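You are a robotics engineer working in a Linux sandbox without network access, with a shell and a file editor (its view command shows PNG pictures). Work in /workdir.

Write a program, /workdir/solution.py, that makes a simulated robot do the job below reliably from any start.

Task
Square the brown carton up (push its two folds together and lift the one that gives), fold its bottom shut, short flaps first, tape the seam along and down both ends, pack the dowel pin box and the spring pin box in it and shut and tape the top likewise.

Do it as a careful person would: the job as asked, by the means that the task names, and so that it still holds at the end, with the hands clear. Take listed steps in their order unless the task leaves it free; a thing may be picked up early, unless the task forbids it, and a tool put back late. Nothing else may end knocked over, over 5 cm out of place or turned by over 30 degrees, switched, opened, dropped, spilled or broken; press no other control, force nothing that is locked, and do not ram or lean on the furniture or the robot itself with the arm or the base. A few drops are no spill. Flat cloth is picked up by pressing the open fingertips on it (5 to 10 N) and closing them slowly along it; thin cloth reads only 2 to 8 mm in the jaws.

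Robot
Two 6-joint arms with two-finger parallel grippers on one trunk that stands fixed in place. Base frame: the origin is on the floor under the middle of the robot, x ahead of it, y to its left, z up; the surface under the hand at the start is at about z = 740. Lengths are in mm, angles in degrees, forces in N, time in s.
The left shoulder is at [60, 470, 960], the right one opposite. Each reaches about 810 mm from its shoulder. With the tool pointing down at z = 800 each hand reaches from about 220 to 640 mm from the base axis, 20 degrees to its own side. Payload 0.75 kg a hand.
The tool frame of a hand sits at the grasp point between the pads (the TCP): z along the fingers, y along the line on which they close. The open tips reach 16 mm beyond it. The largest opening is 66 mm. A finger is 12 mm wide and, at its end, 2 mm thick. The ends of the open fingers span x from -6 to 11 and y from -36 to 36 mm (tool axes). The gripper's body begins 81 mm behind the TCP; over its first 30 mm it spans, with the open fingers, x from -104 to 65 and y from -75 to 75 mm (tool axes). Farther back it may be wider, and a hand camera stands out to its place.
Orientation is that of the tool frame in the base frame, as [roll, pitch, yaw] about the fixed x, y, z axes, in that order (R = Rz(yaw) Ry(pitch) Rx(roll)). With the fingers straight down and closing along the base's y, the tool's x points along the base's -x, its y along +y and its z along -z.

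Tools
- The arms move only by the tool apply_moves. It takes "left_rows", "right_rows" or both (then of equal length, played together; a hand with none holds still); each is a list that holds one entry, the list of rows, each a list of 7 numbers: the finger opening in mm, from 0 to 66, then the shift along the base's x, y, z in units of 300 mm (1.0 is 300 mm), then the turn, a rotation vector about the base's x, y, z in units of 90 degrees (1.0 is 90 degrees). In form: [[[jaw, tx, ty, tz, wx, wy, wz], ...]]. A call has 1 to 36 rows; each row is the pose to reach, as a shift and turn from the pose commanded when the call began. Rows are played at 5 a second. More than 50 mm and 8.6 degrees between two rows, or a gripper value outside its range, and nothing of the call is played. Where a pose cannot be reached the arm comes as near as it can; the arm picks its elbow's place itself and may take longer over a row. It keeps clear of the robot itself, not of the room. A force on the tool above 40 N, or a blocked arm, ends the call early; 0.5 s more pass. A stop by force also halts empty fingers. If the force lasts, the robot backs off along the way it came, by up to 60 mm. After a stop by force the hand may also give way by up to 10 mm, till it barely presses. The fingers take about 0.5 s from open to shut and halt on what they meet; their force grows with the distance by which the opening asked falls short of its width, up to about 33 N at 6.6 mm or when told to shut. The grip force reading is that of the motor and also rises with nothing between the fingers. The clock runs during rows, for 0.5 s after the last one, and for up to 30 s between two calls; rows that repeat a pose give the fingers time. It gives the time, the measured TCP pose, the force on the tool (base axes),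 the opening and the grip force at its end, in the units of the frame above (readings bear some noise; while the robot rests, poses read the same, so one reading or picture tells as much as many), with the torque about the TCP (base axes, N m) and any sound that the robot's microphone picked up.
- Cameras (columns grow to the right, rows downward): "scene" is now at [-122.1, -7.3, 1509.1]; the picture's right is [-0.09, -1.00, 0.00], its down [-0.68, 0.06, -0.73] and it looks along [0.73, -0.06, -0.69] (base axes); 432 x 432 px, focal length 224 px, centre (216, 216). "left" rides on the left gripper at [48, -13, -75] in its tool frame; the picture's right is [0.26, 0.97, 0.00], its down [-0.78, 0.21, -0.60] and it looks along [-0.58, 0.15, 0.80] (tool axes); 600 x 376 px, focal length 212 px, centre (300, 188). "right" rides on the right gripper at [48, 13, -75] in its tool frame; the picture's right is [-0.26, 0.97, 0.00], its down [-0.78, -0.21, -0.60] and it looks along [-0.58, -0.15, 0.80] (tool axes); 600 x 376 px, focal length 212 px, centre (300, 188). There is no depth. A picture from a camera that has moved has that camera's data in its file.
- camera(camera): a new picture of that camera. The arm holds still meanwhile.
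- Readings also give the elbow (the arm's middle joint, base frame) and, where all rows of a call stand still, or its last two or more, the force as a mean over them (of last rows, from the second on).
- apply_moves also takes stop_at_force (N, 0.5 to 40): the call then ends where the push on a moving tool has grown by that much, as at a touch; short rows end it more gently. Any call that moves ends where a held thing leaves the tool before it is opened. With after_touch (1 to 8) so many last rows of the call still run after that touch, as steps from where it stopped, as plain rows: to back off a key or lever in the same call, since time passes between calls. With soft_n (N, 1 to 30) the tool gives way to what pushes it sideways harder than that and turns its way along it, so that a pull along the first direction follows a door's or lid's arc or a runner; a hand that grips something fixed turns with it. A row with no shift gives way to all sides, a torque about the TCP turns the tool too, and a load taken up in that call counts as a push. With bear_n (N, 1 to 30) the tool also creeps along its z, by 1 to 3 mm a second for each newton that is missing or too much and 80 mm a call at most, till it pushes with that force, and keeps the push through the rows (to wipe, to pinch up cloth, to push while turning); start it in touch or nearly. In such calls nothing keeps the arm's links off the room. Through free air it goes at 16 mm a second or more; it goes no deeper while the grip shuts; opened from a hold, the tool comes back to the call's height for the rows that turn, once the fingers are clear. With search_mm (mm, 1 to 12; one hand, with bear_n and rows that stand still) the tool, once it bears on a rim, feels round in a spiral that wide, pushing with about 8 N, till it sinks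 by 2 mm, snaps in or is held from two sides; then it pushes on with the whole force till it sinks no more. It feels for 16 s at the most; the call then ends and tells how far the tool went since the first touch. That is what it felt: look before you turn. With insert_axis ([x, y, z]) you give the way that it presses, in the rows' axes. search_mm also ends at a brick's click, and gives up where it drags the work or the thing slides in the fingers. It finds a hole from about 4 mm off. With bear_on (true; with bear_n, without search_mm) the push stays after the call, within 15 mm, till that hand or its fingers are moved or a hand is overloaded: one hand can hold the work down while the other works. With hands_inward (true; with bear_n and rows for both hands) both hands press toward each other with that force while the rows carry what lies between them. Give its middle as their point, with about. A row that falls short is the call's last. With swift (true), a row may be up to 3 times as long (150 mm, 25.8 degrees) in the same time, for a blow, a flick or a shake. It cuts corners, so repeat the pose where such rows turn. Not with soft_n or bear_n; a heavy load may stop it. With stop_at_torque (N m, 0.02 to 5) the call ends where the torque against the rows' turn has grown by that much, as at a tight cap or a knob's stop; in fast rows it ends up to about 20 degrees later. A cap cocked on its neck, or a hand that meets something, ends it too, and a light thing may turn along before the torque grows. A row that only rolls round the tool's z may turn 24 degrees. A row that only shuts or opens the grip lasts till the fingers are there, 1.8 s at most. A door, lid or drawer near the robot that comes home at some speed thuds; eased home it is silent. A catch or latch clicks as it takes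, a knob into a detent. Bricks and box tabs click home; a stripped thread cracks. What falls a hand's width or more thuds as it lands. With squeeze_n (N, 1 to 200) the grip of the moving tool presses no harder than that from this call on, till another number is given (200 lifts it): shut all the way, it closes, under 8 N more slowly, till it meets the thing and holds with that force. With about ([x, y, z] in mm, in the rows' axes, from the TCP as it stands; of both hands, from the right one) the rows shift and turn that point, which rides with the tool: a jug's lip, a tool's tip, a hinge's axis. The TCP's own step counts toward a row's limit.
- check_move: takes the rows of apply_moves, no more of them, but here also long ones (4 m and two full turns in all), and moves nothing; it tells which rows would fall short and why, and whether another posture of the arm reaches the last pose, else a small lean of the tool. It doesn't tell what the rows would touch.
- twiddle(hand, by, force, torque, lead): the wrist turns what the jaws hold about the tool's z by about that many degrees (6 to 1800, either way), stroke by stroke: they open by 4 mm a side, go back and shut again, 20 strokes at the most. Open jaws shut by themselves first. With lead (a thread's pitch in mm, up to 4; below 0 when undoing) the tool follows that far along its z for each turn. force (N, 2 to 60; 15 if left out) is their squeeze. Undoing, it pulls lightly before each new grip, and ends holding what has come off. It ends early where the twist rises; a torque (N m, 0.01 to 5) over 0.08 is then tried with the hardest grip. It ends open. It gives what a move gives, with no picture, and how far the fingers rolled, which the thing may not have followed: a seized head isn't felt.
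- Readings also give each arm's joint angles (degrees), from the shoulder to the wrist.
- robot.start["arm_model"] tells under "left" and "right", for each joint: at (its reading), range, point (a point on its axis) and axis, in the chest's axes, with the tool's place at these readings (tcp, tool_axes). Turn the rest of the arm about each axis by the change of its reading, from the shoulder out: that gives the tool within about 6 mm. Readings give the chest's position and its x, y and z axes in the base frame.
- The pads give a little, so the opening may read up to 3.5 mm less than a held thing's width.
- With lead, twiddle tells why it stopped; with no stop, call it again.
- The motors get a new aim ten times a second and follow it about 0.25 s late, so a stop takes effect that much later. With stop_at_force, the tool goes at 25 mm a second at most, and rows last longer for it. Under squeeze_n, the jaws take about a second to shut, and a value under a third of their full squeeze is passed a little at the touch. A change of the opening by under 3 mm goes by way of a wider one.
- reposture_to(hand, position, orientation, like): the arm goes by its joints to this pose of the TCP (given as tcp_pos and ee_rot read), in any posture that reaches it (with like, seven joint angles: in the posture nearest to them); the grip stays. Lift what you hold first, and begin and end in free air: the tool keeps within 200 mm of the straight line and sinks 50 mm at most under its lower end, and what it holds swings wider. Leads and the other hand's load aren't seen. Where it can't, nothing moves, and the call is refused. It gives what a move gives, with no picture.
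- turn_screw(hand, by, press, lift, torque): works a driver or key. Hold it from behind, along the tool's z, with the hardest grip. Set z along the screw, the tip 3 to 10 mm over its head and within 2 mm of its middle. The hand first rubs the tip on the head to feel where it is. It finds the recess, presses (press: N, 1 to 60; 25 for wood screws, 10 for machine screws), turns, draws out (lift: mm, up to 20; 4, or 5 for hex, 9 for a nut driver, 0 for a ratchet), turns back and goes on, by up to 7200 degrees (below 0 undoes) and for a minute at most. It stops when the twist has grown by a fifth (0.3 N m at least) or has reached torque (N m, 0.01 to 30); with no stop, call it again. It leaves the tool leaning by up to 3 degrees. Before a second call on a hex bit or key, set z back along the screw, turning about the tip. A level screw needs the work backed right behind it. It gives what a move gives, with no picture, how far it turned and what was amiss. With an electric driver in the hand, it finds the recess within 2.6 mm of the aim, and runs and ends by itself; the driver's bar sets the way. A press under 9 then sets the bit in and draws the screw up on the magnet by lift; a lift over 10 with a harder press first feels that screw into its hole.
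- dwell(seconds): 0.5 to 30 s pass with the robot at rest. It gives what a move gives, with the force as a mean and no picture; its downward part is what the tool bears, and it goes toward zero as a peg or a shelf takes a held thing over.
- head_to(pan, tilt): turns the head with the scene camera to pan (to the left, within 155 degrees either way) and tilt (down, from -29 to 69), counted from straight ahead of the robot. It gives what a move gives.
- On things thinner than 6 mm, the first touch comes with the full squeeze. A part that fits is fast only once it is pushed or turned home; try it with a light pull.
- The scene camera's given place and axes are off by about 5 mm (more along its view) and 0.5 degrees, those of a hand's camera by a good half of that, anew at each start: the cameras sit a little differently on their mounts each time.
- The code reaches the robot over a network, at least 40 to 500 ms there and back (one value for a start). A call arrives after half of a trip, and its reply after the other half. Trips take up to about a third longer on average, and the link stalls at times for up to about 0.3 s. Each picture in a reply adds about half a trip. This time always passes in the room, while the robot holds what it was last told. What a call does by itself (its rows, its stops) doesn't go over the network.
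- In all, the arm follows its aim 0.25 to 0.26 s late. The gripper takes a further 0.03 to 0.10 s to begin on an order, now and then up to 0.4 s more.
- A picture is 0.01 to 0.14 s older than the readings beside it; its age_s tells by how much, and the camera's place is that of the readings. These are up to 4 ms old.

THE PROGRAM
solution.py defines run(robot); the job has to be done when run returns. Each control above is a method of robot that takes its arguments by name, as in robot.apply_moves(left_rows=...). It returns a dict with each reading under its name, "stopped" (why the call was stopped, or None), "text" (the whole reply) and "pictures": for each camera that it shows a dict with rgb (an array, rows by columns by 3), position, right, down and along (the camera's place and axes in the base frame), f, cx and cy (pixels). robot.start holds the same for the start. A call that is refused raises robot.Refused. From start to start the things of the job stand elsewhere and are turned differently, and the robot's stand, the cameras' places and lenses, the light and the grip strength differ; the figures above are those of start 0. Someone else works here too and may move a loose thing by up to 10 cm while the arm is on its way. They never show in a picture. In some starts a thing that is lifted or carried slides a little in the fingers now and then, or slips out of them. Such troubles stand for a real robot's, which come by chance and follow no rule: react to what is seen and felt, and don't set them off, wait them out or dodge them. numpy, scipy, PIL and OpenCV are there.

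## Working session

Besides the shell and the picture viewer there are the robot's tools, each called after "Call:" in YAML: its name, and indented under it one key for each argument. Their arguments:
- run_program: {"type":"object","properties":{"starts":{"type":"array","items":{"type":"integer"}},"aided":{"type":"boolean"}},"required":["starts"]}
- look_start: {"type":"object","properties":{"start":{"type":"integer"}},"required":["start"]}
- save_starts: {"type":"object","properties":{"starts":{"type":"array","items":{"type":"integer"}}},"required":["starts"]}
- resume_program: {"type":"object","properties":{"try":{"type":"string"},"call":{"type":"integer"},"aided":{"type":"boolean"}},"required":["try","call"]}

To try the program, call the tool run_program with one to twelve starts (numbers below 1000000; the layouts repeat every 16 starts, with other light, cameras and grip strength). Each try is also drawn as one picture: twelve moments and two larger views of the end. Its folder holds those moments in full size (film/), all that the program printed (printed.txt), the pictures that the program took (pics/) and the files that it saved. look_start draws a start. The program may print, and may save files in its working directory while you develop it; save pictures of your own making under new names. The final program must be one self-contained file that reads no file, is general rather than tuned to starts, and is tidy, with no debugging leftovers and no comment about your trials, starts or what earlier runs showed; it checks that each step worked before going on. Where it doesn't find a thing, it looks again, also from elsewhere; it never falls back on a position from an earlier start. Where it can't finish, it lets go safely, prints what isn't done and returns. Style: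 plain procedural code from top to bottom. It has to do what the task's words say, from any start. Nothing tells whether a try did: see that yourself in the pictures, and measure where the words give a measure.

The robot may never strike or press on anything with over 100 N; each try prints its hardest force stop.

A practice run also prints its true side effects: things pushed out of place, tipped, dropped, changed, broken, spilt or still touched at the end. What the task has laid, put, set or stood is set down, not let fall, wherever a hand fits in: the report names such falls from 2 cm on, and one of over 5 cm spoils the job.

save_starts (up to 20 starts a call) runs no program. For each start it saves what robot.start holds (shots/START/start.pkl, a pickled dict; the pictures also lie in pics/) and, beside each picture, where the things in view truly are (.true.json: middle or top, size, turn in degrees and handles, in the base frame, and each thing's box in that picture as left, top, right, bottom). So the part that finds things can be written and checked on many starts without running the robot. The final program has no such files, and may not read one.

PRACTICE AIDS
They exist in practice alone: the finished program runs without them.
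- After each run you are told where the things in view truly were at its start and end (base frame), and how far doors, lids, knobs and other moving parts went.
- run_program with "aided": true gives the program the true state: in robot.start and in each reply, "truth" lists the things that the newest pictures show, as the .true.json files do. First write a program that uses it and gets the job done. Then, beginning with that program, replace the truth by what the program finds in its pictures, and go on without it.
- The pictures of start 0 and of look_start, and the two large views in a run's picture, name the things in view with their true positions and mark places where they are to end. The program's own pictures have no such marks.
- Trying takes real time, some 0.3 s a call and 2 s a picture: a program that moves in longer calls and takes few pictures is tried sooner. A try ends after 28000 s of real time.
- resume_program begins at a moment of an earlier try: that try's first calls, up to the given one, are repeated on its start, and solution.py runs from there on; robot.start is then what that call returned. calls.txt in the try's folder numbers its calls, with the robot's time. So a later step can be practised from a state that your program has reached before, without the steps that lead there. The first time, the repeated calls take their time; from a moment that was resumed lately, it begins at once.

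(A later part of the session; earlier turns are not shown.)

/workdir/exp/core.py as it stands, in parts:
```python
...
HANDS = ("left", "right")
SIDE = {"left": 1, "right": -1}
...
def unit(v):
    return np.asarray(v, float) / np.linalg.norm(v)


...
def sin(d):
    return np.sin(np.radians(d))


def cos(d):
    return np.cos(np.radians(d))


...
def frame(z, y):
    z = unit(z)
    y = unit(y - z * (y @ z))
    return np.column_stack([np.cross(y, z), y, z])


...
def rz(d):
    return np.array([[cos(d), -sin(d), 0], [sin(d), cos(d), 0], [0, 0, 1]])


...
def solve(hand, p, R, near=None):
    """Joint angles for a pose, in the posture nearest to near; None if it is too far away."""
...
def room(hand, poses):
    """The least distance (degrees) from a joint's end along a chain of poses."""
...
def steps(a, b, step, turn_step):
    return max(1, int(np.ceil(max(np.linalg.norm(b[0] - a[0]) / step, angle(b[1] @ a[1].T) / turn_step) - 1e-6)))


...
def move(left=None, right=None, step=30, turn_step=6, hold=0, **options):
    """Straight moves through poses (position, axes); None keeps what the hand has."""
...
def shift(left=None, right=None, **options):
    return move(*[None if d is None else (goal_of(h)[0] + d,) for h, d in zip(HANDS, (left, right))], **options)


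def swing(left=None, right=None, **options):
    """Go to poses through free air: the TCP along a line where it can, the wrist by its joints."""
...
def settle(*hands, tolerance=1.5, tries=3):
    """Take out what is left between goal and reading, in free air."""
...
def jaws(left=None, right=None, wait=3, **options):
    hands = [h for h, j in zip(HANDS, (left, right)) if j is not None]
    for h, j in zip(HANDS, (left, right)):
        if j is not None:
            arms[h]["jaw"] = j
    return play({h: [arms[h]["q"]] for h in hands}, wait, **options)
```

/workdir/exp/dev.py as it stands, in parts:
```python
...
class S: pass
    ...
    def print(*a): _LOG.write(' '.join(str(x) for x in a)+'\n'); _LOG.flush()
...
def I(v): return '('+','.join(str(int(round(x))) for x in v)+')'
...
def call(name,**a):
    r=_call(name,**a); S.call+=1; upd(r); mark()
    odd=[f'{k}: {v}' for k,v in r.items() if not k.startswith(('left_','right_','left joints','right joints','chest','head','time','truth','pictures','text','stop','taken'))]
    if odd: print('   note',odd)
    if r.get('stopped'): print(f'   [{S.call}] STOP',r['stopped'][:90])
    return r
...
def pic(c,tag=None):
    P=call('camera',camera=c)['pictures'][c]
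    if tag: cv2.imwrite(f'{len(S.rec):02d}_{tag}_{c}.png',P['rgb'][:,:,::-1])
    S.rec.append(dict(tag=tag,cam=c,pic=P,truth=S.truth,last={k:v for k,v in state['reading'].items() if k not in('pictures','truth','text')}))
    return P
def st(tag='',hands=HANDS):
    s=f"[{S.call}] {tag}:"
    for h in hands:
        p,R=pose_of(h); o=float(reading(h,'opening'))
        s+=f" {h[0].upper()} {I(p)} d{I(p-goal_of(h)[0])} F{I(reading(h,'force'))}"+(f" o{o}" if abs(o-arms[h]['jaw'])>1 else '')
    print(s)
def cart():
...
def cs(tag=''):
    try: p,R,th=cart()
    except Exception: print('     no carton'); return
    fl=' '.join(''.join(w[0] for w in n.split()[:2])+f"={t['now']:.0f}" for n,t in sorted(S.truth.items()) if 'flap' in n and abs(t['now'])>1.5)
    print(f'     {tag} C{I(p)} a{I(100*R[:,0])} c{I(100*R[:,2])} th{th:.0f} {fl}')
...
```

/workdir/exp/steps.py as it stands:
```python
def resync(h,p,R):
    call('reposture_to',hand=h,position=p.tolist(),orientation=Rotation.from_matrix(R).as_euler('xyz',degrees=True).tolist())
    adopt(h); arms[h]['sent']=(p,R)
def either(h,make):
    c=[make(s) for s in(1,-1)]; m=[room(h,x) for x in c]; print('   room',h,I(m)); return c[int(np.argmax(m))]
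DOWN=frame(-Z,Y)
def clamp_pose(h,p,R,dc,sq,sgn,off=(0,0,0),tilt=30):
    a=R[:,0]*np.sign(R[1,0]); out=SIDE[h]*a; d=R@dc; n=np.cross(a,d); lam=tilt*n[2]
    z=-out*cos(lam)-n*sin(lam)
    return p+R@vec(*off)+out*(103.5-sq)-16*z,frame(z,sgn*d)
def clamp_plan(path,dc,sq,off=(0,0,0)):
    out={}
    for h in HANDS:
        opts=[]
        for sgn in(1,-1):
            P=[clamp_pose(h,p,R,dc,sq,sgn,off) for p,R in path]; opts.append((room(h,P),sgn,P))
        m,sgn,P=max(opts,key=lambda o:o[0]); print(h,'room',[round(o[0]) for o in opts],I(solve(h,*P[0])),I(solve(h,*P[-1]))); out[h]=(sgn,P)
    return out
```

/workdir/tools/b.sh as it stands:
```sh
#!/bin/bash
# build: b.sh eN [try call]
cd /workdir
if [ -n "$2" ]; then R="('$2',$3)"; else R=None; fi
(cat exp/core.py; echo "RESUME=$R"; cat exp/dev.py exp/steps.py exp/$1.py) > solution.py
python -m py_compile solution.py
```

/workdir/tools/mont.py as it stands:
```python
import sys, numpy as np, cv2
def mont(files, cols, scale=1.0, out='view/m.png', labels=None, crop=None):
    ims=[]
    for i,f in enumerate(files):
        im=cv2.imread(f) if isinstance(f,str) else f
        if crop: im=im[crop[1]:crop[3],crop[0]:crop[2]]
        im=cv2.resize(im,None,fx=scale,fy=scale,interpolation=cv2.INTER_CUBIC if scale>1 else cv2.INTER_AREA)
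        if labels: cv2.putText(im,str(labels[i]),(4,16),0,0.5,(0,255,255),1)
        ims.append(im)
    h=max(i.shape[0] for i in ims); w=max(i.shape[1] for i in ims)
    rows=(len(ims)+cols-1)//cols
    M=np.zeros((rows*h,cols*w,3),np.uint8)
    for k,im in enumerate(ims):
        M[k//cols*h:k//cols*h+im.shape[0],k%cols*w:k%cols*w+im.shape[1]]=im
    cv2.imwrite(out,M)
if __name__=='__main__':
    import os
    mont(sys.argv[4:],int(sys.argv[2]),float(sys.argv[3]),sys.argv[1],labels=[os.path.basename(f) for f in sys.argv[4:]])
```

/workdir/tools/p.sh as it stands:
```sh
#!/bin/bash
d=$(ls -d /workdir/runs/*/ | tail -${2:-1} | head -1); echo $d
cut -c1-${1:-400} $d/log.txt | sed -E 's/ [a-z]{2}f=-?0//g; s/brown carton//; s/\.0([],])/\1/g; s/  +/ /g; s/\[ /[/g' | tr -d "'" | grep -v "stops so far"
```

```bash
cd /workdir
cat > exp/e9.py <<'EOF'
def main():
    p,R,th=cart(); cs()
    a=R[:,0]; hinge=p+46.5*Z
    def P(h,s,z,lean):
        out=SIDE[h]*a; d=-Z*cos(lean)-out*sin(lean); tip=hinge+out*(100-s)+Z*z
        return tip-16*d,frame(d,np.cross(d,-out))
    shift(*[SIDE[h]*a*30+110*Z for h in HANDS]); jaws(0,0)
    W=[(-25,90,30),(-20,48,30),(10,46,30),(30,33,25),(38,10,20),(32,-10,12),(24,-20,10)]
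    for h in HANDS: print(room(h,[P(h,*w) for w in W]))
    swing(*[P(h,*W[0]) for h in HANDS]); settle(*HANDS)
    for w in W[1:]:
        move(*[P(h,*w) for h in HANDS],step=8); st(str(w)); cs()
    pic('scene','in'); pic('left','in')
    for k in range(2): call('dwell',seconds=2); cs()
    move(*[P(h,24,60,15) for h in HANDS],step=12); cs()
    call('dwell',seconds=5); cs()
    pic('scene','out')
EOF
tools/b.sh e9 runs/020_start0 63
```

```text
(no output)
```

Call:
resume_program:
  try: "runs/020_start0"
  call: 63
  aided: true

```text
start 0: the program ran to its end; ended at 124 s after 19 calls; force stops 0; side effects: none; picture: runs/021_start0/film.png
truly, at the start (base frame, mm): dowel pin box middle [597.0, 88.0, 757.0], turned 96.0 degrees; brown carton inside top [357.0, -32.0, 813.0], turned -101.0 degrees; spring pin box middle [580.0, -133.0, 757.0], turned 153.0 degrees; brown carton back wall middle [374.0, -177.0, 751.0], turned to 178.0 degrees (shut 90.0, open 0.0); brown carton back top flap middle [459.0, -194.0, 751.0], turned to 0.0 degrees (shut 90.0, open 0.0); brown carton back bottom flap middle [289.0, -161.0, 751.0], turned to 0.0 degrees (shut 90.0, open 0.0); red tape gun middle [415.0, 239.0, 769.0], turned 2.0 degrees; brown carton left bottom flap middle [326.0, 5.0, 748.0], turned to 0.0 degrees (shut 90.0, open 0.0); brown carton left wall middle [407.0, -10.0, 748.0], turned to 2.0 degrees (shut 90.0, open 0.0); brown carton front bottom flap middle [316.0, -24.0, 742.0], turned to 0.0 degrees (shut 90.0, open 0.0); brown carton front top flap middle [486.0, -56.0, 742.0], turned to 0.0 degrees (shut 90.0, open 0.0); brown carton left top flap middle [487.0, -26.0, 748.0], turned to 0.0 degrees (shut 90.0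, open 0.0)
truly, at the end (base frame, mm): brown carton middle [296.0, 24.0, 861.0], turned -95.0 degrees; brown carton inside top [368.0, 17.0, 906.0], turned -95.0 degrees; spring pin box middle [586.0, -135.0, 757.0], turned 154.0 degrees; brown carton right bottom flap middle [358.0, -90.0, 944.0], turned to 1.2 degrees (shut 90.0, open 0.0); brown carton left bottom flap middle [374.0, 98.0, 941.0], turned to 24.3 degrees (shut 90.0, open 0.0); brown carton front bottom flap middle [295.0, 24.0, 948.0], turned to -1.3 degrees (shut 90.0, open 0.0); brown carton back bottom flap middle [438.0, -2.0, 948.0], turned to 0.0 degrees (shut 90.0, open 0.0); brown carton left wall middle [377.0, 112.0, 861.0], turned to 84.6 degrees (shut 90.0, open 0.0); brown carton back wall middle [438.0, -2.0, 861.0], turned to 95.4 degrees (shut 90.0, open 0.0); brown carton right top flap middle [357.0, -90.0, 779.0], turned to 0.2 degrees (shut 90.0, open 0.0); brown carton front top flap middle [297.0, 24.0, 775.0], turned to 1.3 degrees (shut 90.0, open 0.0); brown carton back top flap middle [437.0, -2.0, 775.0], turned to 0.5 degrees (shut 90.0, open 0.0); red tape gun middle [416.0, 241.0, 769.0], turned 3.0 degrees
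truly, parts that move: brown carton back wall turns from 90 (shut) to 0 (open) degrees: 178 at the start, 76.6 to 178 on the way, 95.4 at the end; brown carton back top flap turns from 90 (shut) to 0 (open) degrees: 0 at the start, 0 to 0.5 on the way, 0.5 at the end; brown carton back bottom flap turns from 90 (shut) to 0 (open) degrees: 0 at the start, 0 to 0 on the way, 0 at the end; brown carton left bottom flap turns from 90 (shut) to 0 (open) degrees: 0 at the start, 0 to 25.3 on the way, 24.3 at the end; brown carton left wall turns from 90 (shut) to 0 (open) degrees: 2 at the start, 2 to 103.4 on the way, 84.6 at the end; brown carton front bottom flap turns from 90 (shut) to 0 (open) degrees: 0 at the start, -1.3 to 0.2 on the way, -1.3 at the end; brown carton front top flap turns from 90 (shut) to 0 (open) degrees: 0 at the start, -0.3 to 1.3 on the way, 1.3 at the end; brown carton left top flap turns from 90 (shut) to 0 (open) degrees: 0 at the start, 0 to 0 on the way, 0 at the end
```

```bash
cd /workdir && tools/p.sh
```

```text
/workdir/runs/021_start0/
 C(356,-37,861) a(10,99,0) c(0,0,-100) th96 
35.63550058778429
31.014564743634338
[70] (-20, 48, 30): L (369,90,971) d(0,1,2) F(2,0,5) R (339,-165,967) d(-3,0,-3) F(3,2,5)
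 C(356,-37,861) a(10,99,0) c(0,0,-100) th96 
[71] (10, 46, 30): L (372,65,969) d(6,5,1) F(-9,14,-3) R (345,-139,965) d(-1,-4,-3) F(-8,-13,0)
 C(359,-31,862) a(13,99,1) c(0,1,-100) th86 lb=25 rb=14
[72] (30, 33, 25): L (366,41,958) d(2,2,3) F(-10,11,-4) R (346,-115,953) d(-2,-1,-3) F(-8,-8,-3)
 C(369,2,861) a(8,100,0) c(0,0,-100) th85 lb=24
[73] (38, 10, 20): L (364,30,936) d(2,0,3) F(-9,12,-2) R (346,-106,930) d(-3,-2,-3) F(-8,-9,-2)
 C(369,7,861) a(8,100,0) c(0,0,-100) th85 lb=24 rb=2
[74] (32, -10, 12): L (365,33,916) d(2,0,2) F(-9,13,-2) R (346,-110,912) d(-2,-2,-2) F(-9,-10,-2)
 C(370,10,861) a(7,100,0) c(0,0,-100) th85 lb=24 rb=2
[75] (24, -20, 10): L (362,37,913) d(-2,-4,10) F(9,-13,18) R (344,-116,900) d(-3,0,-3) F(0,2,2)
 C(369,11,862) a(8,100,0) c(2,0,-100) th85 lb=24 rb=2
 C(368,11,863) a(7,100,0) c(2,0,-100) th85 lb=24 rb=2
 C(368,11,862) a(7,100,0) c(1,0,-100) th85 lb=24 rb=2
 C(367,11,861) a(9,100,0) c(0,0,-100) th85 lb=24
 C(367,11,861) a(9,100,0) c(0,0,-100) th85 lb=24
```

```bash
cd /workdir && ls runs/021_start0 && python - <<'EOF'
import cv2,numpy as np
a=cv2.imread('runs/021_start0/00_in_scene.png');b=cv2.imread('runs/021_start0/01_in_left.png');c=cv2.imread('runs/021_start0/02_out_scene.png')
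f=lambda x:cv2.resize(x[140:320,100:300],None,fx=2.5,fy=2.5,interpolation=cv2.INTER_CUBIC)
b=cv2.resize(b,(718,450))
cv2.imwrite('view/a.png',np.hstack([f(a),b,f(c)]))
EOF
```

```text
00_in_scene.png
01_in_left.png
02_out_scene.png
calls.txt
film
film.png
log.txt
pics
printed.txt
rec.pkl
solution.py
state.pkl
```

View /workdir/view/a.png

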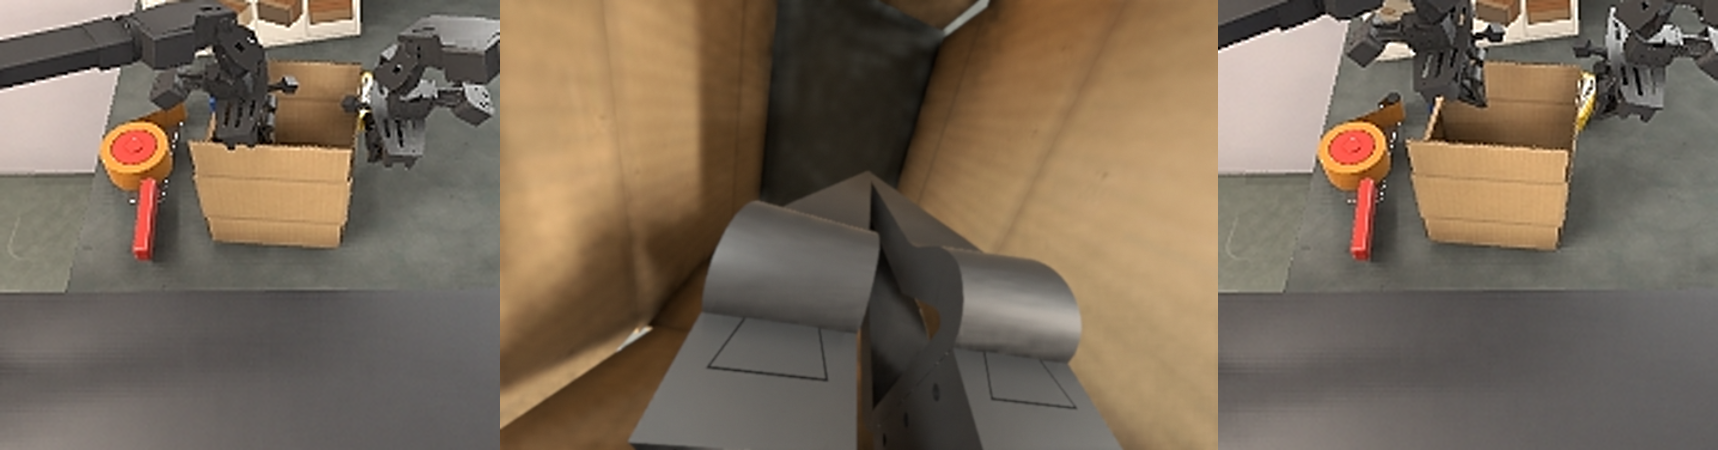

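```bash
cd /workdir && python - <<'EOF'
s=open('exp/e9.py').read()
a=s.index("    shift(*[SIDE"); 
s=s[:a]+'''    for w in [(-5,48,30),(2,47,30),(8,46,30),(14,44,30),(20,41,28),(26,37,26)]:
        move(*[P(h,*w) for h in HANDS],step=4); st(str(w)); cs(); pic('left','f')
'''
open('exp/e10.py','w').write(s)
EOF
tools/b.sh e10 runs/021_start0 70
```

```text
(no output)
```

Call:
resume_program:
  try: "runs/021_start0"
  call: 70
  aided: true

```text
start 0: the program ran to its end; ended at 112 s after 12 calls; force stops 0; side effects: pin carton left bottom is still touched; pin carton right bottom is still touched; picture: runs/022_start0/film.png
truly, at the start (base frame, mm): dowel pin box middle [597.0, 88.0, 757.0], turned 96.0 degrees; brown carton inside top [357.0, -32.0, 813.0], turned -101.0 degrees; spring pin box middle [580.0, -133.0, 757.0], turned 153.0 degrees; brown carton back wall middle [374.0, -177.0, 751.0], turned to 178.0 degrees (shut 90.0, open 0.0); brown carton back top flap middle [459.0, -194.0, 751.0], turned to 0.0 degrees (shut 90.0, open 0.0); brown carton back bottom flap middle [289.0, -161.0, 751.0], turned to 0.0 degrees (shut 90.0, open 0.0); red tape gun middle [415.0, 239.0, 769.0], turned 2.0 degrees; brown carton left bottom flap middle [326.0, 5.0, 748.0], turned to 0.0 degrees (shut 90.0, open 0.0); brown carton left wall middle [407.0, -10.0, 748.0], turned to 2.0 degrees (shut 90.0, open 0.0); brown carton front bottom flap middle [316.0, -24.0, 742.0], turned to 0.0 degrees (shut 90.0, open 0.0); brown carton front top flap middle [486.0, -56.0, 742.0], turned to 0.0 degrees (shut 90.0, open 0.0); brown carton left top flap middle [487.0, -26.0, 748.0], turned to 0.0 degrees (shut 90.0, open 0.0)
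truly, at the end (base frame, mm): brown carton middle [296.0, 0.0, 861.0], turned -96.0 degrees; dowel pin box middle [597.0, 88.0, 757.0], turned 96.0 degrees; brown carton inside top [367.0, -7.0, 906.0], turned -96.0 degrees; spring pin box middle [586.0, -135.0, 757.0], turned 154.0 degrees; brown carton right bottom flap middle [357.0, -109.0, 943.0], turned to 12.3 degrees (shut 90.0, open 0.0); brown carton left bottom flap middle [371.0, 59.0, 931.0], turned to 50.9 degrees (shut 90.0, open 0.0); brown carton front bottom flap middle [293.0, 0.0, 948.0], turned to -3.7 degrees (shut 90.0, open 0.0); brown carton right wall middle [356.0, -116.0, 861.0], turned to 83.7 degrees (shut 90.0, open 0.0); brown carton back bottom flap middle [436.0, -30.0, 948.0], turned to 0.0 degrees (shut 90.0, open 0.0); brown carton back wall middle [436.0, -30.0, 861.0], turned to 96.3 degrees (shut 90.0, open 0.0); brown carton right top flap middle [355.0, -116.0, 779.0], turned to 0.2 degrees (shut 90.0, open 0.0); brown carton front top flap middle [296.0, 0.0, 775.0], turned to -0.2 degrees (shut 90.0, open 0.0); brown carton back top flap middle [436.0, -30.0, 775.0], turned to 0.8 degrees (shut 90.0, open 0.0); red tape gun middle [416.0, 241.0, 769.0], turned 3.0 degrees
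truly, parts that move: brown carton back wall turns from 90 (shut) to 0 (open) degrees: 178 at the start, 84.4 to 178 on the way, 96.3 at the end; brown carton back top flap turns from 90 (shut) to 0 (open) degrees: 0 at the start, 0 to 0.8 on the way, 0.8 at the end; brown carton back bottom flap turns from 90 (shut) to 0 (open) degrees: 0 at the start, 0 to 0 on the way, 0 at the end; brown carton left bottom flap turns from 90 (shut) to 0 (open) degrees: 0 at the start, 0 to 50.9 on the way, 50.9 at the end; brown carton left wall turns from 90 (shut) to 0 (open) degrees: 2 at the start, 2 to 95.6 on the way, 83.7 at the end; brown carton front bottom flap turns from 90 (shut) to 0 (open) degrees: 0 at the start, -3.7 to 0.2 on the way, -3.7 at the end; brown carton front top flap turns from 90 (shut) to 0 (open) degrees: 0 at the start, -0.3 to 0 on the way, -0.2 at the end; brown carton left top flap turns from 90 (shut) to 0 (open) degrees: 0 at the start, 0 to 0 on the way, 0 at the end
```

```bash
cd /workdir && tools/p.sh; python tools/mont.py view/m.png 3 0.8 runs/022_start0/0*_f_left.png
```

```text
/workdir/runs/022_start0/
 C(356,-37,861) a(10,99,0) c(0,0,-100) th96 
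[71] (-5, 48, 30): L (372,77,972) d(4,2,3) F(-9,11,-1) R (342,-152,967) d(-2,-2,-2) F(-8,-10,-1)
 C(356,-38,861) a(11,99,0) c(0,0,-100) th92 lb=8 rb=6
[73] (2, 47, 30): L (371,72,971) d(5,4,3) F(-8,13,-1) R (344,-147,966) d(-1,-4,-3) F(-8,-11,-1)
 C(356,-37,861) a(11,99,0) c(0,0,-100) th92 lb=13 rb=11
[75] (8, 46, 30): L (371,67,969) d(5,5,1) F(-8,14,-1) R (345,-142,964) d(0,-5,-3) F(-8,-12,-1)
 C(357,-34,861) a(12,99,0) c(0,0,-100) th89 lb=21 rb=13
[77] (14, 44, 30): L (371,61,966) d(6,5,0) F(-8,14,-2) R (345,-137,963) d(-1,-6,-3) F(-8,-13,0)
 C(359,-29,861) a(13,99,0) c(0,0,-100) th86 lb=31 rb=14
[79] (20, 41, 28): L (371,55,965) d(6,5,2) F(-9,15,-3) R (346,-130,959) d(-1,-5,-4) F(-10,-15,-2)
 C(362,-23,861) a(12,99,0) c(0,0,-100) th84 fb=-2 lb=42 rb=14
[81] (26, 37, 26): L (371,48,963) d(7,5,4) F(-9,15,-2) R (347,-123,956) d(0,-5,-3) F(-9,-14,-2)
 C(366,-15,861) a(10,99,0) c(0,0,-100) th84 fb=-4 lb=51 rb=12
```

View /workdir/view/m.png

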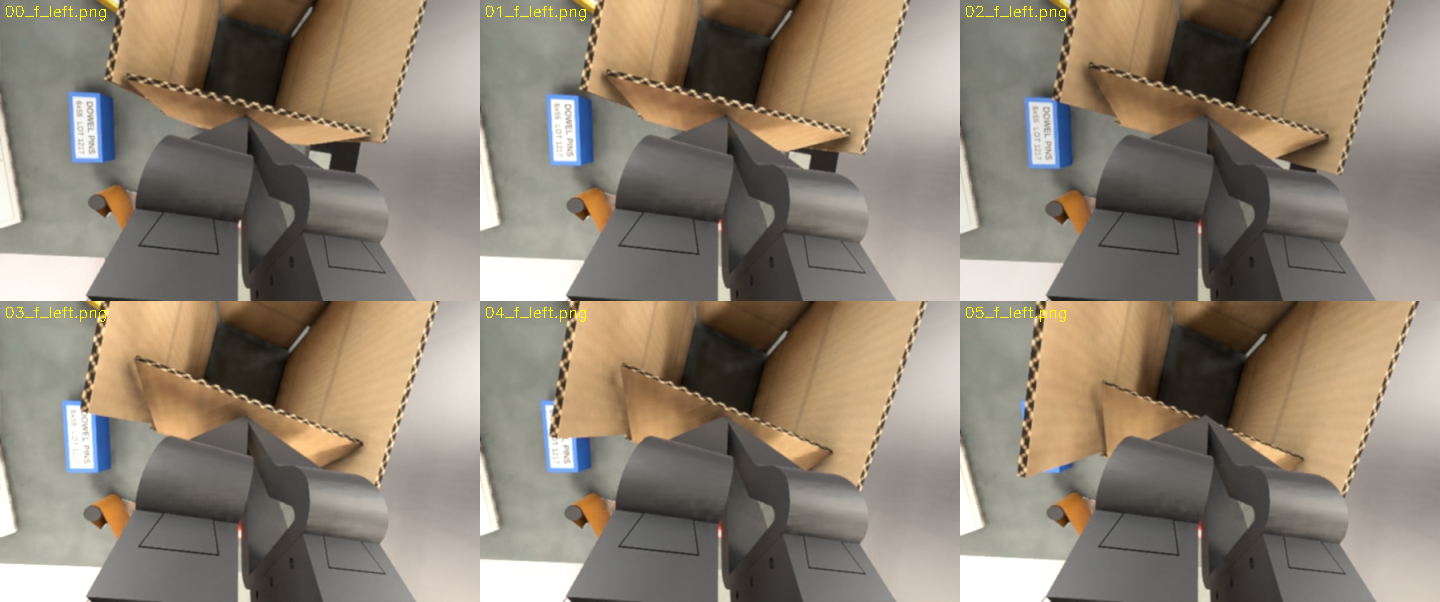

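```bash
cd /workdir && cat > exp/e10.py <<'EOF'
def main():
    p,R,th=cart(); cs()
    a=R[:,0]; hinge=p+46.5*Z
    def P(h,r,phi,lean):
        out=SIDE[h]*a; d=-Z*cos(lean)-out*sin(lean); tip=hinge+out*(101.7-r*sin(phi))+Z*r*cos(phi)
        return tip-16*d,frame(d,np.cross(d,-out))
    jaws(36,36)
    move(*[P(h,62,-20,30) for h in HANDS]); settle(*HANDS)
    for w in [(58,-8,30),(52,5,30),(47,20,30),(42,45,25),(38,70,20),(36,90,15),(35,110,12)]:
        move(*[P(h,*w) for h in HANDS],step=5); st(str(w)); cs()
    pic('left','in')
    call('dwell',seconds=2); cs()
    move(*[P(h,55,40,15) for h in HANDS],step=12); cs()
    call('dwell',seconds=5); cs()
    pic('scene','out')
EOF
tools/b.sh e10 runs/021_start0 70
```

```text
(no output)
```

Call:
resume_program:
  try: "runs/021_start0"
  call: 70
  aided: true

```text
start 0: the program ran to its end; ended at 130 s after 17 calls; force stops 0; side effects: none; picture: runs/023_start0/film.png
truly, at the start (base frame, mm): dowel pin box middle [597.0, 88.0, 757.0], turned 96.0 degrees; brown carton inside top [357.0, -32.0, 813.0], turned -101.0 degrees; spring pin box middle [580.0, -133.0, 757.0], turned 153.0 degrees; brown carton back wall middle [374.0, -177.0, 751.0], turned to 178.0 degrees (shut 90.0, open 0.0); brown carton back top flap middle [459.0, -194.0, 751.0], turned to 0.0 degrees (shut 90.0, open 0.0); brown carton back bottom flap middle [289.0, -161.0, 751.0], turned to 0.0 degrees (shut 90.0, open 0.0); red tape gun middle [415.0, 239.0, 769.0], turned 2.0 degrees; brown carton left bottom flap middle [326.0, 5.0, 748.0], turned to 0.0 degrees (shut 90.0, open 0.0); brown carton left wall middle [407.0, -10.0, 748.0], turned to 2.0 degrees (shut 90.0, open 0.0); brown carton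 front bottom flap middle [316.0, -24.0, 742.0], turned to 0.0 degrees (shut 90.0, open 0.0); brown carton front top flap middle [486.0, -56.0, 742.0], turned to 0.0 degrees (shut 90.0, open 0.0); brown carton left top flap middle [487.0, -26.0, 748.0], turned to 0.0 degrees (shut 90.0, open 0.0)
truly, at the end (base frame, mm): brown carton middle [282.0, -33.0, 861.0], turned -95.0 degrees; brown carton inside top [354.0, -40.0, 906.0], turned -95.0 degrees; spring pin box middle [586.0, -135.0, 757.0], turned 154.0 degrees; brown carton right bottom flap middle [347.0, -110.0, 925.0], turned to 61.8 degrees (shut 90.0, open 0.0); brown carton left bottom flap middle [361.0, 32.0, 928.0], turned to 56.9 degrees (shut 90.0, open 0.0); brown carton back bottom flap middle [425.0, -47.0, 948.0], turned to 0.0 degrees (shut 90.0, open 0.0); brown carton front bottom flap middle [283.0, -33.0, 948.0], turned to 0.2 degrees (shut 90.0, open 0.0); brown carton left wall middle [363.0, 61.0, 861.0], turned to 90.0 degrees (shut 90.0, open 0.0); brown carton back wall middle [425.0, -47.0, 861.0], turned to 90.0 degrees (shut 90.0, open 0.0); brown carton back top flap middle [425.0, -47.0, 775.0], turned to 0.2 degrees (shut 90.0, open 0.0); brown carton front top flap middle [283.0, -33.0, 775.0], turned to 1.0 degrees (shut 90.0, open 0.0); red tape gun middle [416.0, 241.0, 769.0], turned 3.0 degrees
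truly, parts that move: brown carton back wall turns from 90 (shut) to 0 (open) degrees: 178 at the start, 84.4 to 178 on the way, 90 at the end; brown carton back top flap turns from 90 (shut) to 0 (open) degrees: 0 at the start, -0.3 to 0.5 on the way, 0.2 at the end; brown carton back bottom flap turns from 90 (shut) to 0 (open) degrees: 0 at the start, 0 to 0 on the way, 0 at the end; brown carton left bottom flap turns from 90 (shut) to 0 (open) degrees: 0 at the start, 0 to 101.6 on the way, 56.9 at the end; brown carton left wall turns from 90 (shut) to 0 (open) degrees: 2 at the start, 2 to 95.6 on the way, 90 at the end; brown carton front bottom flap turns from 90 (shut) to 0 (open) degrees: 0 at the start, 0 to 0.2 on the way, 0.2 at the end; brown carton front top flap turns from 90 (shut) to 0 (open) degrees: 0 at the start, -0.3 to 1 on the way, 1 at the end; brown carton left top flap turns from 90 (shut) to 0 (open) degrees: 0 at the start, 0 to 0 on the way, 0 at the end
```

```bash
cd /workdir && tools/p.sh
```

```text
/workdir/runs/023_start0/
 C(356,-37,861) a(10,99,0) c(0,0,-100) th96 
[76] (58, -8, 30): L (369,80,978) d(1,1,-1) F(-9,10,-2) R (345,-156,978) d(1,-1,-1) F(-7,-8,-2)
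 C(355,-39,861) a(10,99,0) c(0,0,-100) th93 lb=3 rb=3
[77] (52, 5, 30): L (370,70,973) d(4,3,0) F(-8,12,-1) R (346,-145,973) d(1,-3,-1) F(-8,-12,0)
 C(356,-38,861) a(10,99,0) c(0,0,-100) th92 lb=14 rb=14
[78] (47, 20, 30): L (370,58,969) d(4,2,3) F(-7,11,2) R (348,-132,967) d(1,-2,1) F(-8,-12,0)
 C(356,-37,861) a(10,99,0) c(0,0,-100) th92 lb=26 rb=28
[79] (42, 45, 25): L (367,41,956) d(4,0,4) F(-8,12,1) R (348,-115,955) d(0,1,3) F(-6,-8,2)
 C(355,-37,861) a(10,99,0) c(0,0,-100) th92 lb=47 rb=52
[80] (38, 70, 20): L (366,30,941) d(3,-3,5) F(-8,10,1) R (347,-106,942) d(-1,3,6) F(-7,-8,2)
 C(354,-37,861) a(10,99,0) c(0,0,-100) th92 lb=67 rb=71
[81] (36, 90, 15): L (365,28,929) d(2,-4,6) F(-6,8,1) R (347,-102,931) d(-1,5,8) F(-8,-5,2)
 C(354,-38,861) a(10,99,0) c(0,0,-100) th91 lb=83 rb=88
[82] (35, 110, 12): L (364,29,916) d(0,-5,5) F(-8,8,2) R (347,-104,917) d(-1,5,6) F(-6,-4,3)
 C(354,-38,861) a(10,100,0) c(0,0,-100) th91 lb=102 rb=110
 C(354,-38,861) a(10,100,0) c(0,0,-100) th91 lb=102 rb=110
 C(354,-40,861) a(9,100,0) c(0,0,-100) th90 lb=57 rb=62
 C(354,-40,861) a(9,100,0) c(0,0,-100) th90 lb=57 rb=62
```

```bash
cd /workdir
cat > exp/e11.py <<'EOF'
def main():
    p,R,th=cart(); cs()
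    a=R[:,0]; hinge=p+46.5*Z
    def P(h,r,phi,lean):
        out=SIDE[h]*a; d=-Z*cos(lean)-out*sin(lean); tip=hinge+out*(101.7-r*sin(phi))+Z*r*cos(phi)
        return tip-16*d,frame(d,np.cross(d,-out))
    for w in [(35,125,8),(36,138,5),(38,146,5)]:
        move(*[P(h,*w) for h in HANDS],step=5); st(str(w)); cs()
    call('dwell',seconds=2); cs()
    move(*[[P(h,30,90,10),P(h,90,10,20)] for h in HANDS],step=12); cs()
    pic('scene','out')
    p,R,th=cart(); a=R[:,0]; b=np.cross(a,Z); hinge=p+50.5*Z
    def Q(h,r,phi,lean):
        out=-SIDE[h]*b; d=unit(-Z-out*np.tan(np.radians(lean))-SIDE[h]*a*0.7); tip=hinge+out*(71.7-r*sin(phi))+Z*r*cos(phi)
        return tip-16*d,frame(d,SIDE[h]*0+np.cross(d,-out))
    W=[(62,-20,25),(58,-8,25),(52,5,25),(47,20,25),(44,45,22),(42,70,20),(42,90,20),(42,100,20)]
    for h in HANDS: print(room(h,[Q(h,*w) for w in W]),I(solve(h,*Q(h,*W[0]))))
    shift(*[SIDE[h]*a*60+30*Z for h in HANDS]); jaws(0,0)
    swing(*[(Q(h,*W[0])[0]+50*Z,Q(h,*W[0])[1]) for h in HANDS]); move(*[Q(h,*W[0]) for h in HANDS]); settle(*HANDS)
    for w in W[1:]:
        move(*[Q(h,*w) for h in HANDS],step=5); st(str(w)); cs()
    pic('scene','shut')
    call('dwell',seconds=2); cs()
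    move(*[[Q(h,50,60,20),Q(h,110,10,20)] for h in HANDS],step=12); cs()
    pic('scene','free')
EOF
tools/b.sh e11 runs/023_start0 82
```

```text
(no output)
```

Call:
resume_program:
  try: "runs/023_start0"
  call: 82
  aided: true

```text
start 0: the program ran to its end; ended at 160 s after 24 calls; force stops 1, the hardest at 40 N; side effects: pin carton back is still touched; pin carton back bottom is still touched; pin carton front bottom is still touched; picture: runs/024_start0/film.png
truly, at the start (base frame, mm): dowel pin box middle [597.0, 88.0, 757.0], turned 96.0 degrees; brown carton inside top [357.0, -32.0, 813.0], turned -101.0 degrees; spring pin box middle [580.0, -133.0, 757.0], turned 153.0 degrees; brown carton back wall middle [374.0, -177.0, 751.0], turned to 178.0 degrees (shut 90.0, open 0.0); brown carton back top flap middle [459.0, -194.0, 751.0], turned to 0.0 degrees (shut 90.0, open 0.0); brown carton back bottom flap middle [289.0, -161.0, 751.0], turned to 0.0 degrees (shut 90.0, open 0.0); red tape gun middle [415.0, 239.0, 769.0], turned 2.0 degrees; brown carton left bottom flap middle [326.0, 5.0, 748.0], turned to 0.0 degrees (shut 90.0, open 0.0); brown carton left wall middle [407.0, -10.0, 748.0], turned to 2.0 degrees (shut 90.0, open 0.0); brown carton front bottom flap middle [316.0, -24.0, 742.0], turned to 0.0 degrees (shut 90.0, open 0.0); brown carton front top flap middle [486.0, -56.0, 742.0], turned to 0.0 degrees (shut 90.0, open 0.0); brown carton left top flap middle [487.0, -26.0, 748.0], turned to 0.0 degrees (shut 90.0, open 0.0)
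truly, at the end (base frame, mm): brown carton middle [277.0, -22.0, 977.0], turned -96.0 degrees; dowel pin box middle [597.0, 88.0, 757.0], turned 96.0 degrees; spring pin box middle [586.0, -135.0, 757.0], turned 154.0 degrees; brown carton front bottom flap middle [283.0, -27.0, 1062.0], turned to 7.1 degrees (shut 90.0, open 0.0); brown carton back bottom flap middle [418.0, -41.0, 1060.0], turned to 5.5 degrees (shut 90.0, open 0.0); brown carton back wall middle [420.0, -37.0, 973.0], turned to 89.7 degrees (shut 90.0, open 0.0); brown carton right bottom flap middle [342.0, -101.0, 1031.0], turned to 69.2 degrees (shut 90.0, open 0.0); brown carton left bottom flap middle [357.0, 37.0, 1041.0], turned to 63.5 degrees (shut 90.0, open 0.0); brown carton right wall middle [338.0, -131.0, 970.0], turned to 90.3 degrees (shut 90.0, open 0.0); brown carton back top flap middle [418.0, -32.0, 887.0], turned to 0.6 degrees (shut 90.0, open 0.0); brown carton left wall middle [360.0, 72.0, 980.0], turned to 90.3 degrees (shut 90.0, open 0.0); brown carton front top flap middle [276.0, -18.0, 890.0], turned to 0.7 degrees (shut 90.0, open 0.0); brown carton right top flap middle [336.0, -126.0, 888.0], turned to 0.2 degrees (shut 90.0, open 0.0); brown carton left top flap middle [358.0, 76.0, 898.0], turned to 0.0 degrees (shut 90.0, open 0.0); red tape gun middle [416.0, 241.0, 769.0], turned 3.0 degrees
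truly, parts that move: brown carton back wall turns from 90 (shut) to 0 (open) degrees: 178 at the start, 84.4 to 178 on the way, 89.7 at the end; brown carton back top flap turns from 90 (shut) to 0 (open) degrees: 0 at the start, -0.8 to 0.6 on the way, 0.6 at the end; brown carton back bottom flap turns from 90 (shut) to 0 (open) degrees: 0 at the start, 0 to 6.2 on the way, 5.5 at the end; brown carton left bottom flap turns from 90 (shut) to 0 (open) degrees: 0 at the start, 0 to 110.1 on the way, 63.5 at the end; brown carton left wall turns from 90 (shut) to 0 (open) degrees: 2 at the start, 2 to 95.6 on the way, 90.3 at the end; brown carton front bottom flap turns from 90 (shut) to 0 (open) degrees: 0 at the start, -0.4 to 7.3 on the way, 7.1 at the end; brown carton front top flap turns from 90 (shut) to 0 (open) degrees: 0 at the start, -0.3 to 2.5 on the way, 0.7 at the end; brown carton left top flap turns from 90 (shut) to 0 (open) degrees: 0 at the start, 0 to 0 on the way, 0 at the end
```

```bash
cd /workdir && tools/p.sh
```

```text
/workdir/runs/024_start0/
 C(354,-38,861) a(10,100,0) c(0,0,-100) th91 lb=101 rb=110
[83] (35, 125, 8): L (364,33,914) d(2,-4,10) F(-6,9,8) R (346,-107,916) d(-1,6,12) F(-8,-9,10)
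 C(354,-38,861) a(10,100,0) c(0,0,-100) th90 lb=107 rb=115
[84] (36, 138, 5): L (364,36,914) d(2,-5,17) F(-5,10,12) R (346,-109,914) d(-1,7,17) F(-8,-10,14)
 C(354,-38,861) a(10,100,0) c(0,0,-100) th90 lb=110 rb=119
[85] (38, 146, 5): L (364,37,914) d(2,-7,21) F(13,-17,19) R (345,-109,914) d(-1,10,22) F(4,9,30)
 C(354,-38,861) a(10,100,0) c(0,0,-100) th90 lb=110 rb=119
 C(353,-38,861) a(10,100,0) c(0,0,-100) th90 ft=2 lb=110 rb=119
 C(354,-39,861) a(10,100,0) c(0,0,-100) th90 lb=63 rb=69
19.820294121377163 (70,12,99,-11,30,-102)
26.952029685839406 (33,41,51,40,85,30)
[96] (58, -8, 25): L (267,-23,983) d(-3,0,2) F(-7,11,-1) R (437,-57,979) d(-2,-1,-2) F(20,12,2)
 C(349,-40,861) a(9,100,0) c(0,0,-100) th89 bb=2 lb=63 rb=69
[97] (52, 5, 25): L (271,-29,978) d(-11,-5,3) F(-13,12,0) R (432,-60,975) d(6,-5,-1) F(24,11,1)
 C(349,-41,861) a(9,100,0) c(0,0,-100) th90 bb=6 fb=6 lb=63 rb=69
[98] (47, 20, 25): L (270,-36,971) d(-24,-11,3) F(-21,12,1) R (431,-65,972) d(17,-11,4) F(31,10,4)
 C(348,-41,861) a(9,100,0) c(0,0,-100) th90 bb=6 fb=7 lb=63 rb=69
[99] (44, 45, 22): L (265,-46,958) d(-45,-19,3) F(-29,12,1) R (428,-72,962) d(30,-20,6) F(36,7,4)
 C(346,-41,861) a(9,100,0) c(0,0,-100) th90 bb=6 fb=7 ft=2 lb=64 rb=69
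[100] (42, 70, 20): L (259,-54,953) d(-59,-27,14) F(-36,12,9) R (426,-76,946) d(36,-24,7) F(38,3,4)
 C(342,-47,861) a(9,100,0) c(0,0,-100) th90 bb=6 fb=7 ft=2 lb=64 rb=69
 [101] STOP stopped in row 3 (left hand): the force on the tool passed its limit at 40 N (the readings
[101] (42, 90, 20): L (258,-56,945) d(0,0,0) F(-2,3,-2) R (429,-77,930) d(0,0,0) F(-6,-4,-1)
 C(343,-48,862) a(11,99,0) c(0,0,-100) th91 bb=5 fb=6 lb=64 rb=69
[102] (42, 100, 20): L (259,-56,939) d(-62,-28,22) F(-31,3,9) R (429,-76,929) d(41,-25,12) F(22,-8,0)
 C(343,-48,861) a(10,99,0) c(0,0,-100) th90 bb=5 fb=7 lb=63 rb=69
 C(343,-48,861) a(10,99,0) c(0,0,-100) th90 bb=5 fb=7 lb=63 rb=69
 C(349,-30,974) a(11,99,5) c(-1,5,-100) th90 bb=5 fb=7 lb=64 rb=69
```

```bash
cd /workdir
cat > exp/e10.py <<'EOF'
def main():
    p,R,th=cart(); cs()
    a=R[:,0]; hinge=p+46.5*Z
    def P(h,r,phi,lean):
        out=SIDE[h]*a; d=-Z*cos(lean)-out*sin(lean); tip=hinge+out*(101.7-r*sin(phi))+Z*r*cos(phi)
        return tip-16*d,frame(d,np.cross(d,-out))@rz(-45)
    W=[(62,-20,30),(58,-8,30),(52,5,30),(47,20,30),(42,45,25),(38,70,20),(36,90,15),(36,115,12),(40,135,10),(44,150,8),(48,160,8)]
    for h in HANDS: print(room(h,[P(h,*w) for w in W]))
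    move(*[P(h,*W[0]) for h in HANDS]); settle(*HANDS)
    move(*[[P(h,*w) for w in W[1:7]] for h in HANDS],step=5); st(); cs()
    for w in W[7:]:
        move(*[P(h,*w) for h in HANDS],step=5); st(str(w)); cs()
    pic('left','in'); pic('scene','in')
    move(*[[P(h,30,90,10),P(h,90,10,20)] for h in HANDS],step=12); cs()
    pic('scene','out')
EOF
tools/b.sh e10 runs/021_start0 70
```

```text
(no output)
```

Call:
resume_program:
  try: "runs/021_start0"
  call: 70
  aided: true

```text
start 0: the program ran to its end; ended at 108 s after 3 calls; force stops 0; side effects: none; picture: runs/025_start0/film.png
truly, at the start (base frame, mm): dowel pin box middle [597.0, 88.0, 757.0], turned 96.0 degrees; brown carton inside top [357.0, -32.0, 813.0], turned -101.0 degrees; spring pin box middle [580.0, -133.0, 757.0], turned 153.0 degrees; brown carton back wall middle [374.0, -177.0, 751.0], turned to 178.0 degrees (shut 90.0, open 0.0); brown carton back top flap middle [459.0, -194.0, 751.0], turned to 0.0 degrees (shut 90.0, open 0.0); brown carton back bottom flap middle [289.0, -161.0, 751.0], turned to 0.0 degrees (shut 90.0, open 0.0); red tape gun middle [415.0, 239.0, 769.0], turned 2.0 degrees; brown carton left bottom flap middle [326.0, 5.0, 748.0], turned to 0.0 degrees (shut 90.0, open 0.0); brown carton left wall middle [407.0, -10.0, 748.0], turned to 2.0 degrees (shut 90.0, open 0.0); brown carton front bottom flap middle [316.0, -24.0, 742.0], turned to 0.0 degrees (shut 90.0, open 0.0); brown carton front top flap middle [486.0, -56.0, 742.0], turned to 0.0 degrees (shut 90.0, open 0.0); brown carton left top flap middle [487.0, -26.0, 748.0], turned to 0.0 degrees (shut 90.0, open 0.0)
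truly, at the end (base frame, mm): brown carton middle [284.0, -37.0, 861.0], turned -96.0 degrees; dowel pin box middle [597.0, 88.0, 757.0], turned 96.0 degrees; brown carton inside top [355.0, -44.0, 906.0], turned -96.0 degrees; spring pin box middle [586.0, -135.0, 757.0], turned 154.0 degrees; brown carton right bottom flap middle [345.0, -139.0, 944.0], turned to 0.1 degrees (shut 90.0, open 0.0); brown carton left bottom flap middle [366.0, 64.0, 944.0], turned to 0.0 degrees (shut 90.0, open 0.0); brown carton right wall middle [346.0, -139.0, 861.0], turned to 95.6 degrees (shut 90.0, open 0.0); brown carton left wall middle [366.0, 64.0, 861.0], turned to 95.6 degrees (shut 90.0, open 0.0); brown carton back bottom flap middle [428.0, -38.0, 948.0], turned to 0.0 degrees (shut 90.0, open 0.0); brown carton front bottom flap middle [284.0, -37.0, 948.0], turned to 0.2 degrees (shut 90.0, open 0.0); brown carton back wall middle [428.0, -38.0, 861.0], turned to 84.4 degrees (shut 90.0, open 0.0); brown carton right top flap middle [345.0, -139.0, 779.0], turned to 0.2 degrees (shut 90.0, open 0.0); brown carton left top flap middle [366.0, 64.0, 779.0], turned to 0.0 degrees (shut 90.0, open 0.0); brown carton front top flap middle [284.0, -37.0, 775.0], turned to -0.3 degrees (shut 90.0, open 0.0); brown carton back top flap middle [427.0, -38.0, 775.0], turned to 0.5 degrees (shut 90.0, open 0.0); red tape gun middle [416.0, 241.0, 769.0], turned 3.0 degrees
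truly, parts that move: brown carton back wall turns from 90 (shut) to 0 (open) degrees: 178 at the start, 84.4 to 178 on the way, 84.4 at the end; brown carton back top flap turns from 90 (shut) to 0 (open) degrees: 0 at the start, 0 to 0.5 on the way, 0.5 at the end; brown carton back bottom flap turns from 90 (shut) to 0 (open) degrees: 0 at the start, 0 to 0 on the way, 0 at the end; brown carton left bottom flap turns from 90 (shut) to 0 (open) degrees: 0 at the start, 0 to 0 on the way, 0 at the end; brown carton left wall turns from 90 (shut) to 0 (open) degrees: 2 at the start, 2 to 95.6 on the way, 95.6 at the end; brown carton front bottom flap turns from 90 (shut) to 0 (open) degrees: 0 at the start, 0 to 0.2 on the way, 0.2 at the end; brown carton front top flap turns from 90 (shut) to 0 (open) degrees: 0 at the start, -0.3 to 0 on the way, -0.3 at the end; brown carton left top flap turns from 90 (shut) to 0 (open) degrees: 0 at the start, 0 to 0 on the way, 0 at the end
```

```bash
cd /workdir && tools/p.sh
```

```text
/workdir/runs/025_start0/
 C(356,-37,861) a(10,99,0) c(0,0,-100) th96 
-7.351714027320128
43.16995407658695
Traceback (most recent call last):
 File "solution.py", line 353, in run
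 try: main()
 ~~~~^^
 File "solution.py", line 385, in main
 move(*[[P(h,*w) for w in W[1:7]] for h in HANDS],step=5); st(); cs()
 ~~~~^^^^^^^^^^^^^^^^^^^^^^^^^^^^^^^^^^^^^^^^^^^^^^^^^^^^
 File "solution.py", line 229, in move
 raise Trouble(f"the {h} hand cannot reach {then[h][0].round()}")
<run_path>.Trouble: the left hand cannot reach [363. 34. 936.]
```

```bash
cd /workdir && sed -i 's/@rz(-45)/@rz(45*SIDE[h])/' exp/e10.py && tools/b.sh e10 runs/021_start0 70
```

```text
(no output)
```

Call:
resume_program:
  try: "runs/021_start0"
  call: 70
  aided: true

```text
start 0: the program ran to its end; ended at 122 s after 13 calls; force stops 0; side effects: none; picture: runs/026_start0/film.png
truly, at the start (base frame, mm): dowel pin box middle [597.0, 88.0, 757.0], turned 96.0 degrees; brown carton inside top [357.0, -32.0, 813.0], turned -101.0 degrees; spring pin box middle [580.0, -133.0, 757.0], turned 153.0 degrees; brown carton back wall middle [374.0, -177.0, 751.0], turned to 178.0 degrees (shut 90.0, open 0.0); brown carton back top flap middle [459.0, -194.0, 751.0], turned to 0.0 degrees (shut 90.0, open 0.0); brown carton back bottom flap middle [289.0, -161.0, 751.0], turned to 0.0 degrees (shut 90.0, open 0.0); red tape gun middle [415.0, 239.0, 769.0], turned 2.0 degrees; brown carton left bottom flap middle [326.0, 5.0, 748.0], turned to 0.0 degrees (shut 90.0, open 0.0); brown carton left wall middle [407.0, -10.0, 748.0], turned to 2.0 degrees (shut 90.0, open 0.0); brown carton front bottom flap middle [316.0, -24.0, 742.0], turned to 0.0 degrees (shut 90.0, open 0.0); brown carton front top flap middle [486.0, -56.0, 742.0], turned to 0.0 degrees (shut 90.0, open 0.0); brown carton left top flap middle [487.0, -26.0, 748.0], turned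 to 0.0 degrees (shut 90.0, open 0.0)
truly, at the end (base frame, mm): brown carton middle [281.0, -35.0, 861.0], turned -95.0 degrees; dowel pin box middle [597.0, 88.0, 757.0], turned 96.0 degrees; brown carton inside top [352.0, -41.0, 906.0], turned -95.0 degrees; brown carton right bottom flap middle [346.0, -107.0, 914.0], turned to 81.3 degrees (shut 90.0, open 0.0); brown carton left bottom flap middle [358.0, 26.0, 916.0], turned to 78.2 degrees (shut 90.0, open 0.0); brown carton back bottom flap middle [424.0, -47.0, 948.0], turned to 0.0 degrees (shut 90.0, open 0.0); brown carton front bottom flap middle [281.0, -35.0, 948.0], turned to 0.2 degrees (shut 90.0, open 0.0); brown carton right wall middle [343.0, -143.0, 861.0], turned to 90.0 degrees (shut 90.0, open 0.0); brown carton left wall middle [361.0, 60.0, 861.0], turned to 90.0 degrees (shut 90.0, open 0.0); brown carton back wall middle [424.0, -47.0, 861.0], turned to 90.0 degrees (shut 90.0, open 0.0); brown carton left top flap middle [361.0, 60.0, 779.0], turned to 0.0 degrees (shut 90.0, open 0.0); brown carton back top flap middle [424.0, -47.0, 775.0], turned to -1.0 degrees (shut 90.0, open 0.0); brown carton front top flap middle [281.0, -35.0, 775.0], turned to 1.3 degrees (shut 90.0, open 0.0); red tape gun middle [416.0, 241.0, 769.0], turned 3.0 degrees
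truly, parts that move: brown carton back wall turns from 90 (shut) to 0 (open) degrees: 178 at the start, 84.4 to 178 on the way, 90 at the end; brown carton back top flap turns from 90 (shut) to 0 (open) degrees: 0 at the start, -1.3 to 0.5 on the way, -1 at the end; brown carton back bottom flap turns from 90 (shut) to 0 (open) degrees: 0 at the start, 0 to 0 on the way, 0 at the end; brown carton left bottom flap turns from 90 (shut) to 0 (open) degrees: 0 at the start, 0 to 140 on the way, 78.2 at the end; brown carton left wall turns from 90 (shut) to 0 (open) degrees: 2 at the start, 2 to 95.6 on the way, 90 at the end; brown carton front bottom flap turns from 90 (shut) to 0 (open) degrees: 0 at the start, 0 to 0.2 on the way, 0.2 at the end; brown carton front top flap turns from 90 (shut) to 0 (open) degrees: 0 at the start, -0.3 to 1.5 on the way, 1.3 at the end; brown carton left top flap turns from 90 (shut) to 0 (open) degrees: 0 at the start, 0 to 0 on the way, 0 at the end
```

```bash
cd /workdir && tools/p.sh
```

```text
/workdir/runs/026_start0/
 C(356,-37,861) a(10,99,0) c(0,0,-100) th96 
34.05611178999286
43.16995407658695
[75] : L (364,27,928) d(2,-5,5) F(-8,10,2) R (347,-103,929) d(-1,4,5) F(-8,-6,2)
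 C(354,-40,861) a(10,99,0) c(0,0,-100) th92 lb=84 rb=90
[76] (36, 115, 12): L (363,29,910) d(0,-5,2) F(-8,9,1) R (347,-106,911) d(-1,4,3) F(-8,-9,1)
 C(354,-39,861) a(10,100,0) c(0,0,-100) th91 lb=109 rb=117
[77] (40, 135, 10): L (362,35,895) d(-2,-3,0) F(2,-5,6) R (346,-110,897) d(-2,3,2) F(2,5,6)
 C(355,-39,861) a(9,100,0) c(0,0,-100) th91 lb=132 rb=138
[78] (44, 150, 8): L (362,37,889) d(-2,-7,3) F(6,-13,13) R (345,-113,893) d(-2,6,8) F(2,7,12)
 C(354,-39,861) a(9,100,0) c(0,0,-100) th91 lb=140 rb=144
[79] (48, 160, 8): L (360,37,889) d(-4,-12,10) F(11,-26,5) R (345,-112,893) d(-2,13,15) F(7,18,16)
 C(353,-39,861) a(9,100,0) c(0,0,-100) th91 lb=139 rb=143
 C(352,-41,861) a(9,100,0) c(0,0,-100) th90 lb=78 rb=81
```

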